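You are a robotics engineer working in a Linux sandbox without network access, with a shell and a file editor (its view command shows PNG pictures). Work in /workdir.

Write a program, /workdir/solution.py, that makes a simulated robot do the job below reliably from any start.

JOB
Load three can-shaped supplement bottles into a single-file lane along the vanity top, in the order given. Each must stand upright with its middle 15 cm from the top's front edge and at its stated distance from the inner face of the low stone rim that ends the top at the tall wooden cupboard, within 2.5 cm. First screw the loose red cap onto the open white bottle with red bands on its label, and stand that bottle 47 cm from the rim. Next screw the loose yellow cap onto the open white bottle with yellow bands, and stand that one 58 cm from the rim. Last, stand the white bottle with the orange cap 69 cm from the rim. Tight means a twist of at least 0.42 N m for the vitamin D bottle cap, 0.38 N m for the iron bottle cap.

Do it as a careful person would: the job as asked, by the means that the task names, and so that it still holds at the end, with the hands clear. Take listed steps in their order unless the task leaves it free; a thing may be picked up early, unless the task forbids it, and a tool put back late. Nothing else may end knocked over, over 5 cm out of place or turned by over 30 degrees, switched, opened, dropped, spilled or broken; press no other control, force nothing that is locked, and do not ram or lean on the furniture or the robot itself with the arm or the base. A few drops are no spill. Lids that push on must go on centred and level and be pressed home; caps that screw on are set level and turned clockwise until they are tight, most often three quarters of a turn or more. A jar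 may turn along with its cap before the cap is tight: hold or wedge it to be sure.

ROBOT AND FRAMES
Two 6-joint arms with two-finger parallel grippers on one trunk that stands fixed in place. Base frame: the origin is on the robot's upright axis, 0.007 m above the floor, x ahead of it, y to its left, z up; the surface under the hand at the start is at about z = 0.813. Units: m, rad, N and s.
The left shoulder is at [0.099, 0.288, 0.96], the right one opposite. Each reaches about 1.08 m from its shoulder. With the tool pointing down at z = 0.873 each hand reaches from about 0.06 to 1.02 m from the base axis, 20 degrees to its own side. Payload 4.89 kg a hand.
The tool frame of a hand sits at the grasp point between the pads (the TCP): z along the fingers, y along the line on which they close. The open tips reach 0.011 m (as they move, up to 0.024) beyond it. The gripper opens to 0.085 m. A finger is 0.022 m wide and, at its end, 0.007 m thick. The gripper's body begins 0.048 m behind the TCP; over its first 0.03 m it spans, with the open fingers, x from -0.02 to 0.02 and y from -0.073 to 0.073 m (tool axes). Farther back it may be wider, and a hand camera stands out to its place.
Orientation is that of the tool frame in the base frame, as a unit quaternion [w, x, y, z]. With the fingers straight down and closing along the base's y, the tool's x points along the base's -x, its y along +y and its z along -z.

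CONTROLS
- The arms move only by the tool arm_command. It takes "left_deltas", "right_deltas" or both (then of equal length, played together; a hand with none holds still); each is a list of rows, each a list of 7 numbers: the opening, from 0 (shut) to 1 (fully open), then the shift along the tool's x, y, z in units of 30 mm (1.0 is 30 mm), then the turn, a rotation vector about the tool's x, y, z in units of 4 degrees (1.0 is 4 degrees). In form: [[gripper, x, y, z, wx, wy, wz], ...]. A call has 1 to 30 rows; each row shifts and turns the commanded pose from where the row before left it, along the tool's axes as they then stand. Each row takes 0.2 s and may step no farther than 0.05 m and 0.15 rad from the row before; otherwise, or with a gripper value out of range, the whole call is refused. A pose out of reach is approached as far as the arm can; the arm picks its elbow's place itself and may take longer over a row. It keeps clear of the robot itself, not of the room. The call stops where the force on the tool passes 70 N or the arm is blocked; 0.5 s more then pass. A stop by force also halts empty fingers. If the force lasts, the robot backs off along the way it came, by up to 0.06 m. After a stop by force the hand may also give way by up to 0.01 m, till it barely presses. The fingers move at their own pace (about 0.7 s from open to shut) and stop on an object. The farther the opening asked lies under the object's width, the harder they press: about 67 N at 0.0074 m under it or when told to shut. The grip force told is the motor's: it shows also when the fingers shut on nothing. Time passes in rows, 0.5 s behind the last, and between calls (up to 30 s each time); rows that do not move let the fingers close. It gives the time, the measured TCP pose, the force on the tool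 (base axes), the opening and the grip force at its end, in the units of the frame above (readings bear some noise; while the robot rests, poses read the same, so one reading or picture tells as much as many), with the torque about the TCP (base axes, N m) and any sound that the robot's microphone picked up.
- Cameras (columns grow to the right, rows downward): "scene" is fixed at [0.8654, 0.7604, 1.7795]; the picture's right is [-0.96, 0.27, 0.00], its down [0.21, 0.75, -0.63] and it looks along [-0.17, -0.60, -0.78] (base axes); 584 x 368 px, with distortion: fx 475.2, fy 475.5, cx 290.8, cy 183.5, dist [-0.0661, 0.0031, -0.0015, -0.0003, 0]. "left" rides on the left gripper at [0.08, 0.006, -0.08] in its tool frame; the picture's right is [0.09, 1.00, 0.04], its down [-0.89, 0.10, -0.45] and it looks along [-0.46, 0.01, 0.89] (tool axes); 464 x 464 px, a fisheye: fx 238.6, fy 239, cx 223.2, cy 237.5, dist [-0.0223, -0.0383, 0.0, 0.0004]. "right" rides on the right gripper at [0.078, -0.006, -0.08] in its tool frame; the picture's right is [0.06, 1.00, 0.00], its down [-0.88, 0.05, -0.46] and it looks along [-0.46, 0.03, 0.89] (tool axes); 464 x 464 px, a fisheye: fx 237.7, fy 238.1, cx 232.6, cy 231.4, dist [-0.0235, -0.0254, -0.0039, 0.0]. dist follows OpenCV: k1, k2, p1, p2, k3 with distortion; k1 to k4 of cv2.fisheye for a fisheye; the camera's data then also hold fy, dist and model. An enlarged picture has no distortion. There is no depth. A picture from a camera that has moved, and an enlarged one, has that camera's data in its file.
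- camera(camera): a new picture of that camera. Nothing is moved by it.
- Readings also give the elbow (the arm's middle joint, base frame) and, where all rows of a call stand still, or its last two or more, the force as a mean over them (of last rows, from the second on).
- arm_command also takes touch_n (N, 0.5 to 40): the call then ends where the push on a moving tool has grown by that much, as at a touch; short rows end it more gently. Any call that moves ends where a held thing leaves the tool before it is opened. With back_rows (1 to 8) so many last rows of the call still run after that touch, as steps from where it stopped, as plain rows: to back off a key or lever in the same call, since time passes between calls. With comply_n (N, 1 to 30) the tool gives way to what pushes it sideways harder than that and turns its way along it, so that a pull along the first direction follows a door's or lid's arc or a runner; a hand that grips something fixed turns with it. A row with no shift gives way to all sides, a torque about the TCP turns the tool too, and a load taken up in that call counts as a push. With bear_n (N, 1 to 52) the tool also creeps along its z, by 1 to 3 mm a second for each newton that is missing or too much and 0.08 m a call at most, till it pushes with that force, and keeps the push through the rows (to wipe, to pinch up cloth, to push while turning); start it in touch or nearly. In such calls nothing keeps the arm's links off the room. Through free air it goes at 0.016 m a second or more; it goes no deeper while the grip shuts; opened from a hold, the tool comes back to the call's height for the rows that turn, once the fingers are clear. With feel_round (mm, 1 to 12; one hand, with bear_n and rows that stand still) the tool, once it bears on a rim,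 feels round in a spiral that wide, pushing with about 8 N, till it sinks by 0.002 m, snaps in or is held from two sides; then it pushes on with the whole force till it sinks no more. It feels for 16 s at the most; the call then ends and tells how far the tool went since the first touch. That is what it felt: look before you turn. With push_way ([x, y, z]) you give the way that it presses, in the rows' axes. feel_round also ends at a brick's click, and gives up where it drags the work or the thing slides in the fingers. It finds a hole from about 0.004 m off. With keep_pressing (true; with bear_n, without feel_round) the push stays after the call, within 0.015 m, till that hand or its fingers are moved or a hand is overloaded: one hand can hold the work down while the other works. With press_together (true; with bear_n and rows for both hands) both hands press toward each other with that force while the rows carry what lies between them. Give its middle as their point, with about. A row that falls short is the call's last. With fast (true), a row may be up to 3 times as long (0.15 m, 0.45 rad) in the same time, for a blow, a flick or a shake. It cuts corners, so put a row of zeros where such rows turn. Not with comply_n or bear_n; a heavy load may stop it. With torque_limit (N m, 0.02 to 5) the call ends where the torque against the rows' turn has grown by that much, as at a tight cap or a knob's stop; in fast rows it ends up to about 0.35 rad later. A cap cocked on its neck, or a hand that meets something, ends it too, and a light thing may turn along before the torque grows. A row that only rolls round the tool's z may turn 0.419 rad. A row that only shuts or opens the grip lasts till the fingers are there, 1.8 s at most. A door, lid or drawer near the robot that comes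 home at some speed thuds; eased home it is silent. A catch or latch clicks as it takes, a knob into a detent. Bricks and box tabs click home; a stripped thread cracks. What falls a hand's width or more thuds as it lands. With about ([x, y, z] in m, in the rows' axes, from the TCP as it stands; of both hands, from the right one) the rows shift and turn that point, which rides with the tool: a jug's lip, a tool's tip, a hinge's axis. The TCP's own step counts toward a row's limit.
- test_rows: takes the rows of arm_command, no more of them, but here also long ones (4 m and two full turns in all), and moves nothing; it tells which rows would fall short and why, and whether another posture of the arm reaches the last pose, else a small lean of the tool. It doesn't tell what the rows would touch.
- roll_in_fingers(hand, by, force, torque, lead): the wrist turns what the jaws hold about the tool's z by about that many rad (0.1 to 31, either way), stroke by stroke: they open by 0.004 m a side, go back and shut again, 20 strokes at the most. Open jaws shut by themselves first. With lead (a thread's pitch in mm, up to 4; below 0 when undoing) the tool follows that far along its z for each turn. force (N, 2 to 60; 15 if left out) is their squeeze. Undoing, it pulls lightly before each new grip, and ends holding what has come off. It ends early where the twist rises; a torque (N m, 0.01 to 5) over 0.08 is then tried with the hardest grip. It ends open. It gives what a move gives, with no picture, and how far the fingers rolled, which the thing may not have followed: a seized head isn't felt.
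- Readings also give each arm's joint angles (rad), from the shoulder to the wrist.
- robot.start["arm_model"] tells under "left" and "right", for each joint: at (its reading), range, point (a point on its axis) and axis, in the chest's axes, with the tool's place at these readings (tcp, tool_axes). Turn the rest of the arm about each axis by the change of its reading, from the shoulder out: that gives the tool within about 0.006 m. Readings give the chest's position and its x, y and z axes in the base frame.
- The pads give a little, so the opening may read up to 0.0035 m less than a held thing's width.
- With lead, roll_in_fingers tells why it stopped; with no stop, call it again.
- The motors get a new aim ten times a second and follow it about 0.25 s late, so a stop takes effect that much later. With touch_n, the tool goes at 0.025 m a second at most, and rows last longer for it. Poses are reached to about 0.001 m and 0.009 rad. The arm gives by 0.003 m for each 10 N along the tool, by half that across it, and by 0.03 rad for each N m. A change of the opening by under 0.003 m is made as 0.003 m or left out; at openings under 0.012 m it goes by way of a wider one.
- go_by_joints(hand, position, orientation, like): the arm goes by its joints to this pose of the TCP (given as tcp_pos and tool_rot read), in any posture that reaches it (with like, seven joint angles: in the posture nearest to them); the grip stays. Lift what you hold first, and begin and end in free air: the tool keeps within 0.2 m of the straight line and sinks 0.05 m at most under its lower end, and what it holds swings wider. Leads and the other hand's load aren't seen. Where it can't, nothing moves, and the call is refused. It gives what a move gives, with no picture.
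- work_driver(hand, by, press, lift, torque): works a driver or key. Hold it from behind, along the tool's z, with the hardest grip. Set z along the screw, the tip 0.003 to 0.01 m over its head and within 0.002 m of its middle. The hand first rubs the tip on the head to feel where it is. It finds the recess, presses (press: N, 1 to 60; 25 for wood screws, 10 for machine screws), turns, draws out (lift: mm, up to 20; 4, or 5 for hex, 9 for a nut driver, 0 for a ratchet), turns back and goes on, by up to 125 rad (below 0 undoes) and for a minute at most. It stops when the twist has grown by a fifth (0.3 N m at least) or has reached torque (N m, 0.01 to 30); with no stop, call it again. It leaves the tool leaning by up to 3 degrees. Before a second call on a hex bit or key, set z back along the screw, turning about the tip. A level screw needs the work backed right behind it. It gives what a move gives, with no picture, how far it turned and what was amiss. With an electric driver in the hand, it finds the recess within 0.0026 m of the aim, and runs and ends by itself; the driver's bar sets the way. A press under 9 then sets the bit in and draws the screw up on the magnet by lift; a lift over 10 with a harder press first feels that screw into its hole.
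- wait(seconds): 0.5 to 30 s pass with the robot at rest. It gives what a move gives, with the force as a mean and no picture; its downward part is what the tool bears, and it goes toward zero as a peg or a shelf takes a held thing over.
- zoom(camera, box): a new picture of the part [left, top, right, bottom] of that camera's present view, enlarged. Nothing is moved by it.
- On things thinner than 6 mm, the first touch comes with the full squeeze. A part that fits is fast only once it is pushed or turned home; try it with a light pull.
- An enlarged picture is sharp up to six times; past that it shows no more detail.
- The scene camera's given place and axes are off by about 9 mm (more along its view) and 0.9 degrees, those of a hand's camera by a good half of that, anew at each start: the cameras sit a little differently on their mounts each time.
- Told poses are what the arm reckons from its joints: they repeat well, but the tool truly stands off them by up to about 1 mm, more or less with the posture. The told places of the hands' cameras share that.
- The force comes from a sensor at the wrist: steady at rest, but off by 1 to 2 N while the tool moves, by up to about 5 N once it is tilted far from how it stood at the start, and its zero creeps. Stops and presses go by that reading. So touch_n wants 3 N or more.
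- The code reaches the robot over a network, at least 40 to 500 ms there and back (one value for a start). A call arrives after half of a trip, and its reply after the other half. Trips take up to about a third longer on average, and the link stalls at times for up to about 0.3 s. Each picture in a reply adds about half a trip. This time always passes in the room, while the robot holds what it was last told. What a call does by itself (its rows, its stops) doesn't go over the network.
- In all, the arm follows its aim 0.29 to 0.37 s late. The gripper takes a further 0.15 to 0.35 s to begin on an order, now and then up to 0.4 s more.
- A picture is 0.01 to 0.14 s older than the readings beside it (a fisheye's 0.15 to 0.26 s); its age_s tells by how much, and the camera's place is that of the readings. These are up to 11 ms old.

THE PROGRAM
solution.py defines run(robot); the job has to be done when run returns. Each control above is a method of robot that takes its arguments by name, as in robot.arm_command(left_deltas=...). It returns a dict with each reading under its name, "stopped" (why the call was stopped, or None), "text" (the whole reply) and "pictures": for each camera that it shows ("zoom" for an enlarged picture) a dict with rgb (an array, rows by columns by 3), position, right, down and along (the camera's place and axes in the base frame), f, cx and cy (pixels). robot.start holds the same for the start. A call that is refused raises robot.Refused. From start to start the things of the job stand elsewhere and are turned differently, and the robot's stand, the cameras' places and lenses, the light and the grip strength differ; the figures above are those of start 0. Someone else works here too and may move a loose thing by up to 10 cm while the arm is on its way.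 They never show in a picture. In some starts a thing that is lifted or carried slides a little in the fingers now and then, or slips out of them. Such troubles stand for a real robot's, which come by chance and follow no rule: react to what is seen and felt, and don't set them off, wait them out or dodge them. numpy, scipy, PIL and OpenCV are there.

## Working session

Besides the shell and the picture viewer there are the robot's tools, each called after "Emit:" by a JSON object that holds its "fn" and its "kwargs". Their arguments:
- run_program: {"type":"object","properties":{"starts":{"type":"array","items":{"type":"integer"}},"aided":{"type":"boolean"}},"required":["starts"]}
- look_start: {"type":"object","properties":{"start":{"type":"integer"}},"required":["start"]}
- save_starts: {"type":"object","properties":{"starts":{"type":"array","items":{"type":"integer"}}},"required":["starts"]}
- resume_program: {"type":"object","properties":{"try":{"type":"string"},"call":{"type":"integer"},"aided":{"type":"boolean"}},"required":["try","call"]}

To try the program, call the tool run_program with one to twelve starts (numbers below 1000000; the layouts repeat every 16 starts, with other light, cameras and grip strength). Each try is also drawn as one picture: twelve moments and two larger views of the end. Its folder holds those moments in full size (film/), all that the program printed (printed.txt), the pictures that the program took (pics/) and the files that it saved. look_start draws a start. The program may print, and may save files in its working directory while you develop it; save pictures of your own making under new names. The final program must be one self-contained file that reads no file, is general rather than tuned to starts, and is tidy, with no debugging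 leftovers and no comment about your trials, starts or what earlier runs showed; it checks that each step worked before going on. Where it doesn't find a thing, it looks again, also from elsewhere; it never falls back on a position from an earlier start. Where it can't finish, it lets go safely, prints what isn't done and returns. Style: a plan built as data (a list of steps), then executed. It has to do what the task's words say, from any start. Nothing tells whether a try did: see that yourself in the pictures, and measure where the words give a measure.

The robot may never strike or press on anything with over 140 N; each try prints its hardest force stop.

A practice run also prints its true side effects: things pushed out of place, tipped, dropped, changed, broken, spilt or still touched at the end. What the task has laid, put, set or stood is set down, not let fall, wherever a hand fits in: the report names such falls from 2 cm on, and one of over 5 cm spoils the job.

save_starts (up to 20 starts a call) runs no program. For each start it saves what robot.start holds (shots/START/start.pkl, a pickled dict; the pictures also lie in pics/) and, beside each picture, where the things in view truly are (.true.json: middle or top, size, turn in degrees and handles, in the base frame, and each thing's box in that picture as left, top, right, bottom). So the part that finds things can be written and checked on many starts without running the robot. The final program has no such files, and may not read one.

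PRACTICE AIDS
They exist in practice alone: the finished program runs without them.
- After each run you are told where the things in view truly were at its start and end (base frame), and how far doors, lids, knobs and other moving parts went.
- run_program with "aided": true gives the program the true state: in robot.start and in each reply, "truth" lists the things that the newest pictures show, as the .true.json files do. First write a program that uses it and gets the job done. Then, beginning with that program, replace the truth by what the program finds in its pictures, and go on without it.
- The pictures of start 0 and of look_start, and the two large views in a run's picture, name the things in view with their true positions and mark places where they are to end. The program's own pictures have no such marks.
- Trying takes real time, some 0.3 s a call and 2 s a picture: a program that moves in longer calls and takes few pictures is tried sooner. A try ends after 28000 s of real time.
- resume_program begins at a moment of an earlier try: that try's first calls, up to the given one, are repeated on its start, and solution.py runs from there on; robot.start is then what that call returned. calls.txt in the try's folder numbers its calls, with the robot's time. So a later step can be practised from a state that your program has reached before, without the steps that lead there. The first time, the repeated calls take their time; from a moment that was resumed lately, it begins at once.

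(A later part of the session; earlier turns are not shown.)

```bash
cd /workdir && cat parts/70_work.py parts/80_plan.py; cat dev/debug.py; cat dev/summ.py; cat dev/sub.py
```

```text
# ---------------------------------------------------------------- the work

PARKING = {"left": (0.38, 0.55, 1.15), "right": (0.38, -0.40, 1.15)}
SURVEY_HEIGHT = 1.1
# Where each hand stops to look at the top: x, y, and yaw and lean in degrees.
SURVEY = {
    "left": ((0.54, 0.13, 0, 10), (0.54, 0.28, 0, 0), (0.54, 0.43, 0, 5), (0.54, 0.58, -20, 0),
             (0.70, 0.50, 10, 0), (0.70, 0.35, 20, 5), (0.70, 0.20, 0, 0), (0.70, 0.06, -15, 15),
             (0.62, 0.40, -75, 15), (0.68, 0.55, -120, 0), (0.70, 0.42, -150, 10),
             (0.70, 0.26, -150, 0), (0.70, 0.10, -140, 0), (0.76, 0.0, -170, -25),
             (0.76, 0.16, -160, -25), (0.88, 0.30, -150, -22), (0.88, 0.16, -150, -25),
             (0.86, 0.04, -170, -25)),
    "right": ((0.54, -0.26, 0, 0), (0.54, -0.14, 0, 10), (0.54, -0.02, 10, 0),
              (0.70, -0.02, 10, 10), (0.70, -0.14, 0, 0), (0.72, -0.26, 10, 15),
              (0.62, -0.28, -85, 20), (0.70, -0.05, -80, 20), (0.58, -0.28, 80, -15),
              (0.72, -0.26, 90, -25), (0.70, -0.04, 145, 0), (0.70, -0.20, 155, 5),
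              (0.78, -0.26, 155, -25), (0.78, -0.10, 170, -25), (0.85, -0.03, 175, -28),
              (0.88, -0.14, 165, -26), (0.88, -0.25, 150, -22)),
}
RIM_LOOKOUTS = ((0.80, -0.26, 1.16), (0.80, -0.16, 1.08), (0.74, -0.22, 1.12))
RIM_WINDOW = (-0.65, -1.25, 0.65, 0.0)
FIRM = 0.006
LANE_TOLERANCE = 0.012


class Worker:
    """The robot with what it has seen and done."""

    def __init__(self, robot):
        readings = dict(robot.start)
        self.arms = [Arm(robot, name, readings) for name in ("left", "right")]
        self.room = None
        self.frame = None
        self.heights = {}
        self.tight = set()

    # ------------------------------------------------------------ looking

    def look_over(self, arm, offset):
        """Views of one arm's half of the top."""
        for other in self.arms:
            self.park(other)
        views = []
        for x, y, yaw, lean in SURVEY[arm.name]:
            arm.glide(offset + [x, y, SURVEY_HEIGHT], downward(rad(yaw), rad(lean)))
            views.append(arm.look())
        return views

    def find_frame(self, views, offset):
        """The top's front corner at the rim, and the way inward from the front edge."""
        arm, rim_views = self.arms[1], []
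        top = calibrate(views, [each.mount for each in self.arms])
        edge, inward = find_front_edge(views, TOP_GRID, top)
        for lookout in RIM_LOOKOUTS:
            arm.glide(offset + lookout, pointing(rad(-80), rad(40)))
            rim_views.append(arm.look(RIM_WINDOW))
        return find_rim(rim_views, edge, inward), inward

    def name_of(self, thing, top):
        """Yellow and orange caps look alike in some light; their bottles' heights tell them apart."""
        height, colour = thing.top[2] - top, thing.colour
        if colour == "warm":
            colour = "orange"
            if {"orange bottle", "yellow bottle"} <= self.heights.keys():
                colour = min(("orange", "yellow"), key=lambda c: abs(self.heights[f"{c} bottle"] - height))
        name = f"{colour} {'cap' if thing.kind == 'cap' else 'bottle'}"
        self.heights.setdefault(name, height)
        return name

    def survey(self, count):
        """Look the whole top over, from slightly different places each time."""
        offset = 0.015 * (heading(2.4 * count) - heading(0.0))
        views = [view for arm in self.arms for view in self.look_over(arm, offset)]
        self.frame = self.frame or self.find_frame(views, offset)
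        top, things = self.frame[0][2], {}
        for thing in find_things(views, TOP_GRID, top):
            things.setdefault(self.name_of(thing, top), thing)
        self.room = Room(*self.frame, things, relief(views, TOP_GRID, top))
        self.park(self.arms[1])

    def sight(self, name, *views, free=SLIDING):
        """Make sure that a thing is still about where it was; note where exactly."""
        fitted, _, share = fit_outline(views, self.room.thing(name), free)
        if share < 0.3:
            raise Setback(f"the {name} is not where it was")
        self.room.things[name] = fitted

    def view_of(self, arm, name):
        return arm.look_at(self.room.thing(name).top, 0.045)

    # ------------------------------------------------------------ coming and going

    def park(self, arm):
        arm.swing(np.array(PARKING[arm.name]), downward())
        if arm.width < WIDE_OPEN:
            arm.jaws(WIDE_OPEN)

    def come_near(self, grasp):
        """Bring a hand to where it stops short of a thing to look."""
        arm, (high, near, _) = grasp.arm, grasp.way_in(self.room.top)
        arm.swing(*high, grasp.flipped)
        arm.jaws(grasp.width)
        arm.grasp = grasp
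        arm.glide(*near, speed=0.1)

    def take(self, grasp, name):
        """Close a hand on a thing; give the grasp as made."""
        arm = grasp.arm
        self.come_near(grasp)
        self.sight(name, self.view_of(arm, name))
        grasp = grasp.moved(self.room.thing(name).top)
        arm.ease(*grasp.pose)
        self.sight(name, self.view_of(arm, name))
        self.grip(arm, 2 * self.room.thing(name).girth)
        return grasp

    @staticmethod
    def grip(arm, width):
        """Shut the jaws firmly on something about that wide."""
        arm.jaws(width + 0.005)
        arm.jaws(width - FIRM)
        if arm.opening - arm.width < FIRM - 0.003:
            arm.jaws(arm.opening - FIRM)
        if abs(arm.opening - width) > 0.006 or arm.read("grasp_force") < 10:
            raise Setback(f"the {arm.name} hand did not get its grip")

    def withdraw(self, arm):
        """Open a hand and take it away the way it came."""
        grasp, arm.load = arm.grasp, None
        arm.jaws(min(arm.opening + 0.004, grasp.width))
        arm.jaws(grasp.width)
        high, (near, _), _ = grasp.way_in(self.room.top)
        if arm.position[2] < near[2]:
            rise = (near[2] - arm.position[2]) / grasp.back[2]
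            arm.glide(arm.position + rise * grasp.back, speed=0.08)
        arm.glide(at_height(arm.position, high[0][2]))
        arm.grasp = None

    @staticmethod
    def bear(arm, way):
        """Move a load along a way."""
        width = arm.opening
        stopped = arm.follow(way, speed=0.08)
        if arm.opening < width - 0.003:
            lost, arm.load = arm.load, None
            raise Setback(f"the {lost} slipped out of the fingers")
        if stopped or norm(arm.position - way[-1][0]) > 0.01:
            raise Setback(f"the {arm.load} was held up: {stopped or 'the hand fell short'}")

    def set_down(self, arm, grasp):
        """Lower a load till the top bears it, and leave it there."""
        if not arm.touch(grasp.position - 0.01 * UP, grasp.axes):
            raise Setback(f"the {arm.load} did not meet the top")
        arm.grasp = grasp
        self.withdraw(arm)

    def carry(self, name, goal):
        """Move a thing to a place on the top, by way of another if no hand reaches both."""
        plan = self.room.plan_carry(self.arms, name, goal)
        if plan is None:
            self.shift([name], lambda room: room.plan_carry(self.arms, name, goal)
                       and self.room.plan_carry(self.arms, name, room.things[name].top))
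            plan = self.room.plan_carry(self.arms, name, goal)
        if plan is None:
            raise Setback(f"there is no clear way to carry the {name}")
        planned, way, leave = plan
        arm, before = planned.arm, self.room.thing(name).top
        self.park(self.arms[arm is self.arms[0]])
        self.take(planned, name)
        arm.load = name
        self.bear(arm, [(at_height(arm.position, way[0][0][2]), planned.axes)] + way[1:])
        self.set_down(arm, leave)
        self.room.things[name].top = at_height(goal, before[2])
        self.sight(name, self.view_of(arm, name))

    def shift(self, names, suits):
        """Move one of the things named, as little as will do, so that the room suits."""
        found = self.room.least_shift(names, suits)
        if found is None:
            raise Setback(f"there is no room to work on the {names[0]}")
        self.carry(*found)

    def let_go(self):
        """Put loads back where they were taken and bring both hands clear, the upper one first."""
        for arm in sorted(self.arms, key=lambda each: -each.position[2]):
            if arm.load:
                height = arm.grasp.position[2] + 0.125
                above = [(at_height(arm.position, height), arm.axes),
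                         (at_height(arm.grasp.position, height), arm.grasp.axes)]
                self.bear(arm, above)
                self.set_down(arm, arm.grasp)
            elif arm.grasp:
                self.withdraw(arm)

    # ------------------------------------------------------------ capping

    def find_mouth(self, turn, name):
        """Measure a held bottle's top from both ends of the turning hand's stroke."""
        arm, views = turn.arm, []
        self.come_near(turn)
        for angle in (-2 * HALF_STROKE, 0):
            arm.glide(turn.position + 0.035 * UP, turn.turned(angle).axes, speed=0.1)
            views.append(self.view_of(arm, name))
        self.sight(name, *views, free=SIZED)
        return self.room.thing(name).top

    def cap_in_hand(self, arm, cap, offset, free):
        """Where the held cap's top lies in tool axes, and how it is tilted."""
        cap = replace(cap, top=arm.position + arm.axes @ offset)
        cap, tilt, share = fit_outline([arm.look_at(cap.top, 0.04)], cap, free)
        if share < 0.5:
            raise Setback("the cap does not sit well in the fingers")
        return arm.axes.T @ (cap.top - arm.position), tilt

    def set_cap_on(self, hold, turn, take, cap_name, mouth):
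        """Fetch the cap and lower it, centred and level, till it sinks over the neck."""
        arm = turn.arm
        arm.glide(*turn.way_in(self.room.top)[0])
        take = self.take(take, cap_name)
        arm.load, cap = cap_name, self.room.thing(cap_name)
        offset, _ = self.cap_in_hand(arm, cap, arm.axes.T @ (cap.top - arm.position), SLIDING)
        self.bear(arm, cap_way(hold, turn, take))
        slid, _ = self.cap_in_hand(arm, cap, offset, SLIDING)
        offset = slid if norm(slid - offset) > 0.0015 else offset
        on_neck = mouth + cap.skirt * UP - turn.axes @ offset
        arm.ease(on_neck + 0.005 * UP, turn.axes)
        if not arm.touch(on_neck - cap.skirt * UP, turn.axes, speed=0.005):
            raise Setback("the cap did not meet the neck")
        for search in ({}, {"feel_round": 3}, {"feel_round": 6}):
            arm.play([arm.row()] * 5, bear_n=8, **search)
            if on_neck[2] - arm.position[2] > 0.003:
                break
        else:
            raise Setback("the cap did not go over the neck")
        arm.grasp, arm.load = turn, None
        del self.room.things[cap_name]
        return cap

    def wind_back(self, turn, height, width):
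        """Let the cap go, turn back to the start of a stroke and grip it anew."""
        arm = turn.arm
        arm.jaws(width + 0.01)
        arm.glide(at_height(turn.position, height + 0.003), turn.axes)
        arm.ease(at_height(turn.position, height), turn.axes)
        self.grip(arm, width)

    def run_down(self, turn):
        """Turn the cap clockwise, stroke by stroke, till it resists."""
        arm, width = turn.arm, turn.arm.opening
        for _ in range(12):
            rows = [arm.row(turn=(0, 0, 2 * HALF_STROKE / 18))] * 18
            resists = arm.play(rows, bear_n=6, torque_limit=0.2)
            self.wind_back(turn, arm.position[2], width)
            if resists:
                return
        raise Setback("the cap turns without getting tight")

    def tighten(self, holder, turn, twist):
        """Turn on by small steps with the hardest grips; give the twist that the cap has borne."""
        arm, height, width, held = turn.arm, turn.arm.position[2], turn.arm.opening, holder.width
        holder.jaws(0)
        arm.rest()
        zero, borne, now = arm.read("torque")[2], 0.0, 0.0
        arm.jaws(0)
        for _ in range(25):
            step = rad(np.clip(3.3 * (twist - now), 0.4, 2))
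            arm.play([arm.row(turn=(0, 0, step))] + [arm.row()] * 3)
            now = arm.read("torque")[2] - zero
            borne = max(borne, now)
            if borne >= twist:
                break
        self.wind_back(turn, height, width)
        holder.jaws(held)
        return borne

    # ------------------------------------------------------------ the steps

    def screw_on(self, colour, twist):
        """Screw the cap of that colour onto its bottle, tighter than twist."""
        name = f"{colour} bottle"
        bottle = self.room.thing(name)
        cap_name = f"{colour} cap" if bottle.kind == "open" else None
        if not any(self.room.cappings(self.arms, name)):
            self.shift([name], lambda room: any(room.cappings(self.arms, name, None, 0.012)))
        if cap_name and not any(self.room.cappings(self.arms, name, cap_name)):
            self.shift([name, cap_name], lambda room: any(room.cappings(self.arms, name, cap_name, 0.012)))
        ways = list(self.room.cappings(self.arms, name, cap_name))
        if not ways:
            raise Setback(f"there is no room to cap the {name}")
        _, hold, turn, take = max(ways, key=lambda way: way[0])
        self.park(turn.arm)
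        self.take(hold, name)
        mouth = self.find_mouth(turn, name)
        turn = turn.moved(mouth)
        if cap_name:
            cap = self.set_cap_on(hold, turn, take, cap_name, mouth)
        else:
            cap = bottle
            turn.arm.ease(*turn.pose)
            self.grip(turn.arm, 2 * cap.radius)
        for _ in range(3):
            self.run_down(turn)
            if self.tighten(hold.arm, turn, twist + 0.2) > twist + 0.08:
                break
        else:
            raise Setback(f"the {colour} cap does not get tight")
        self.room.things[name] = replace(cap, kind="closed", top=at_height(mouth, self.room.top + self.heights[name] + 0.003))
        self.check_seat(hold.arm, turn, name)
        self.tight.add(name)
        self.let_go()

    def check_seat(self, holder, turn, name):
        """See with both cameras that a cap sits level and well down its neck."""
        arm, bottle = turn.arm, self.room.thing(name)
        arm.jaws(turn.width)
        arm.glide(arm.position + 0.04 * UP, turn.turned(-HALF_STROKE).axes, speed=0.08)
        bottle, tilt, share = fit_outline([self.view_of(each, name) for each in (arm, holder)], bottle, LOOSE)
        proud = bottle.top[2] - self.room.top - self.heights[name]
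        if share < 0.5 or proud > 0.45 * bottle.skirt or tilt[2, 2] < np.cos(rad(5)):
            raise Setback(f"the cap of the {name} does not sit home")
        self.room.things[name] = bottle

    def is_tight(self, colour, twist):
        bottle = self.room.things.get(f"{colour} bottle")
        return f"{colour} bottle" in self.tight and (bottle is None or bottle.kind == "closed")

    def stand(self, colour, from_rim, from_edge):
        """Stand the bottle with that cap in the lane."""
        name, goal = f"{colour} bottle", self.room.lane_place(from_rim, from_edge)
        self.room.thing(name)
        for other in set(self.room.things) - {name}:
            if apart(self.room.things[other].top, goal) < 0.075:
                self.shift([other], lambda room: apart(room.things[other].top, goal) > 0.1)
        self.carry(name, goal)
        if not self.stands(colour, from_rim, from_edge):
            raise Setback(f"the {name} does not stand in its place")

    def stands(self, colour, from_rim, from_edge):
        bottle = self.room.things.get(f"{colour} bottle")
        return (bottle is not None and bottle.kind == "closed"
                and apart(bottle.top, self.room.lane_place(from_rim, from_edge)) < LANE_TOLERANCE)

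    def inspect(self):
        """Look at each bottle once more from above, and take the hands away."""
        left, right = self.arms
        self.park(left)
        for name, thing in list(self.room.things.items()):
            lookout = at_height(thing.top + 0.04 * self.room.inward, self.room.top + SAFE_HEIGHT)
            right.swing(lookout, downward())
            self.sight(name, self.view_of(right, name))
        self.park(right)


# ---------------------------------------------------------------- the plan

@dataclass
class Step:
    """What to do, the work that does it, the check that it holds, and their arguments."""
    what: str
    work: callable
    check: callable
    given: dict


PLAN = [
    Step("screw the red cap onto the bottle with red bands",
         Worker.screw_on, Worker.is_tight, dict(colour="red", twist=0.38)),
    Step("stand that bottle 47 cm from the rim",
         Worker.stand, Worker.stands, dict(colour="red", from_rim=0.47, from_edge=0.15)),
    Step("screw the yellow cap onto the bottle with yellow bands",
         Worker.screw_on, Worker.is_tight, dict(colour="yellow", twist=0.42)),
    Step("stand that bottle 58 cm from the rim",
         Worker.stand, Worker.stands, dict(colour="yellow", from_rim=0.58, from_edge=0.15)),
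    Step("stand the bottle with the orange cap 69 cm from the rim",
         Worker.stand, Worker.stands, dict(colour="orange", from_rim=0.69, from_edge=0.15)),
]
ROUNDS = 10


def undone_steps(worker):
    return [step for step in PLAN if not step.check(worker, **step.given)]


def run(robot):
    """Look, do what does not hold yet and check it; after a setback, begin again with a look."""
    worker, undone = Worker(robot), list(PLAN)
    for count in range(ROUNDS):
        try:
            worker.let_go()
            worker.survey(count)
            undone = undone_steps(worker)
            while undone:
                undone[0].work(worker, **undone[0].given)
                print(f"Done: {undone.pop(0).what}.")
            worker.inspect()
            undone = undone_steps(worker)
            if not undone:
                print("All three bottles stand capped in the lane.")
                return
        except (Setback, robot.Refused) as trouble:
            print(f"Setback: {trouble}.")
    try:
        worker.let_go()
    except (Setback, robot.Refused) as trouble:
        print(f"The hands are not clear: {trouble}.")
    for step in undone:
        print(f"Not done: {step.what}.")

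# ======== development hooks ========
import pickle, os, traceback
_L=open('log.txt','w'); _n=[0]; _R={}
def log(*a):
    print('%6.1f'%_R.get('t',0),*[np.round(x,4) if isinstance(x,(np.ndarray,float,np.floating)) else x for x in a],file=_L,flush=True)
np.set_printoptions(suppress=True,linewidth=220)
_fit=fit_outline
def fit_outline(views,thing,free,*a,**k):
    r=_fit(views,thing,free,*a,**k)
    log('fit',_n[0] if len(views)<4 else '',thing.kind,thing.colour,len(views),len(free),'top',r[0].top,'d_mm',np.round((r[0].top-thing.top)*1000,1),'r',r[0].radius,'tilt',round(float(np.degrees(np.arccos(min(1,r[1][2,2])))),1),'share',round(r[2],2))
    if len(views)<4:
        for v in views:
            im=np.ascontiguousarray(v.rgb[...,::-1].astype(np.uint8)); im[v.clear==0]//=2
            for p in v.pixels(r[0].top+outline(v,r[0],r[1])[0]): cv2.circle(im,(int(round(np.clip(p[0],-9,999))),int(round(np.clip(p[1],-9,999)))),1,(0,255,0),-1)
            cv2.imwrite('f%03d.jpg'%_n[0],im); _n[0]+=1
        pickle.dump(([_pack(v) for v in views],thing.__dict__,free),open('f%03d.pkl'%(_n[0]-len(views)),'wb'))
    return r
def _pack(v): return dict(rgb=v.rgb.astype(np.uint8),told_eye=v.told_eye,told_axes=v.told_axes,lens=v.lens,hand=v.hand,mount=(v.mount.shift,v.mount.turn))
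_ft=find_things; _s=[0]
def find_things(views,grid,top,*a):
    pickle.dump(([_pack(v) for v in views],top),open('survey%d.pkl'%_s[0],'wb')); _s[0]+=1
    return _ft(views,grid,top,*a)
_pi=Room.__post_init__
def _post(self):
    pickle.dump((self.corner,self.inward,{k:t.__dict__ for k,t in self.things.items()},self.clutter.astype(np.float32)),open('room%d.pkl'%(_s[0]-1),'wb')); _pi(self)
    log('ROOM',self.corner,np.degrees(bearing(self.inward)),{k:(t.kind,np.round(t.top,3).tolist()) for k,t in self.things.items()},'goals',*[np.round(self.lane_place(d,.15)[:2],3) for d in(.47,.58,.69)])
Room.__post_init__=_post
class _Spy:
    def __init__(s,r): s.r=r; s.start=r.start; s.Refused=r.Refused; s.n=0
    def __getattr__(s,k):
        def f(**kw):
            s.n+=1
            try: rep=getattr(s.r,k)(**kw)
            except s.Refused as e: log('REFUSED',k,e); raise
            _R['t']=rep.get('time_s',_R.get('t',0))
            st=[x.name for x in traceback.extract_stack() if x.name not in('f','play','follow','run','_run_code','_run_module_as_main','<module>','_run')][-3:]
            if k in('arm_command','go_by_joints') and ('look_over' not in st or rep['stopped']):
                h=kw.get('hand') or ('left' if 'left_deltas' in kw else 'right'); o={a:b for a,b in kw.items() if a not in('left_deltas','right_deltas','hand','position','orientation','like')}
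                snd=[l for l in rep['text'].split('\n') if 'sound' in l.lower() or 'heard' in l.lower() or 'felt' in l.lower()]
                log('#%d'%s.n,'/'.join(st),h[0],np.array(rep[h+'_tcp_pos']),'o',rep[h+'_opening'],'g',rep[h+'_grasp_force'],'F',rep[h+'_ft_force'],'Tz',rep[h+'_torque'][2],o or '',('STOP '+rep['stopped'].split('): ')[-1]) if rep['stopped'] else '',*snd)
            return rep
        return f
_si=Setback.__init__
def _init(self,*a): _si(self,*a); log('SETBACK',*a)
Setback.__init__=_init
_ch=Worker.cap_in_hand
_run=run
ROUNDS=3
def run(robot):
    try: _run(_Spy(robot))
    finally: robot.camera(camera='scene')
import sys,re,glob
for d in sorted(glob.glob(f'/workdir/runs/{sys.argv[1]}*')):
    L=open(d+'/log.txt').read().split('\n'); print(d.split('/')[-1])
    sh=sorted((float(l.split('share ')[1]),l.split()[2]) for l in L if re.search(r'fit \d',l)); print('  shares',sh[:4])
    o=[]
    for l in L:
        if 'set_cap_on/touch' in l or re.search(r'(set_cap_on|seat) [lr]',l): o.append(('F' if 'feel_round' in l else 'b' if 'bear_n' in l else '\n  T')+re.search(r' ([\d.]+) *\] o',l)[1])
        if re.search(r'run_down [lr]',l): o.append('s' if 'STOP' not in l else 'S')
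        if re.search(r'tighten [lr]',l): o.append(re.search(r'Tz (\S+)',l)[1]+'/'+re.search(r' g (\d+)',l)[1])
        if re.search(r'closed \w+ 2 5',l): o.append('seat'+l[l.index('d_mm')+4:])
        if 'SETBACK' in l or 'REFUSED' in l or 'ound' in l.replace('feel_round','').replace('found',''): o.append('\n  !!'+l[:200])
    print(' '.join(o)[1:])
def sub(f,*pairs):
    s=open(f).read()
    for a,b in zip(pairs[::2],pairs[1::2]):
        assert a in s,(f,a); s=s.replace(a,b)
    open(f,'w').write(s)
def cut(f,a,b,new):
    s=open(f).read(); i=s.index(a); j=s.index(b,i) if b else len(s)
    open(f,'w').write(s[:i]+new+s[j:])
```

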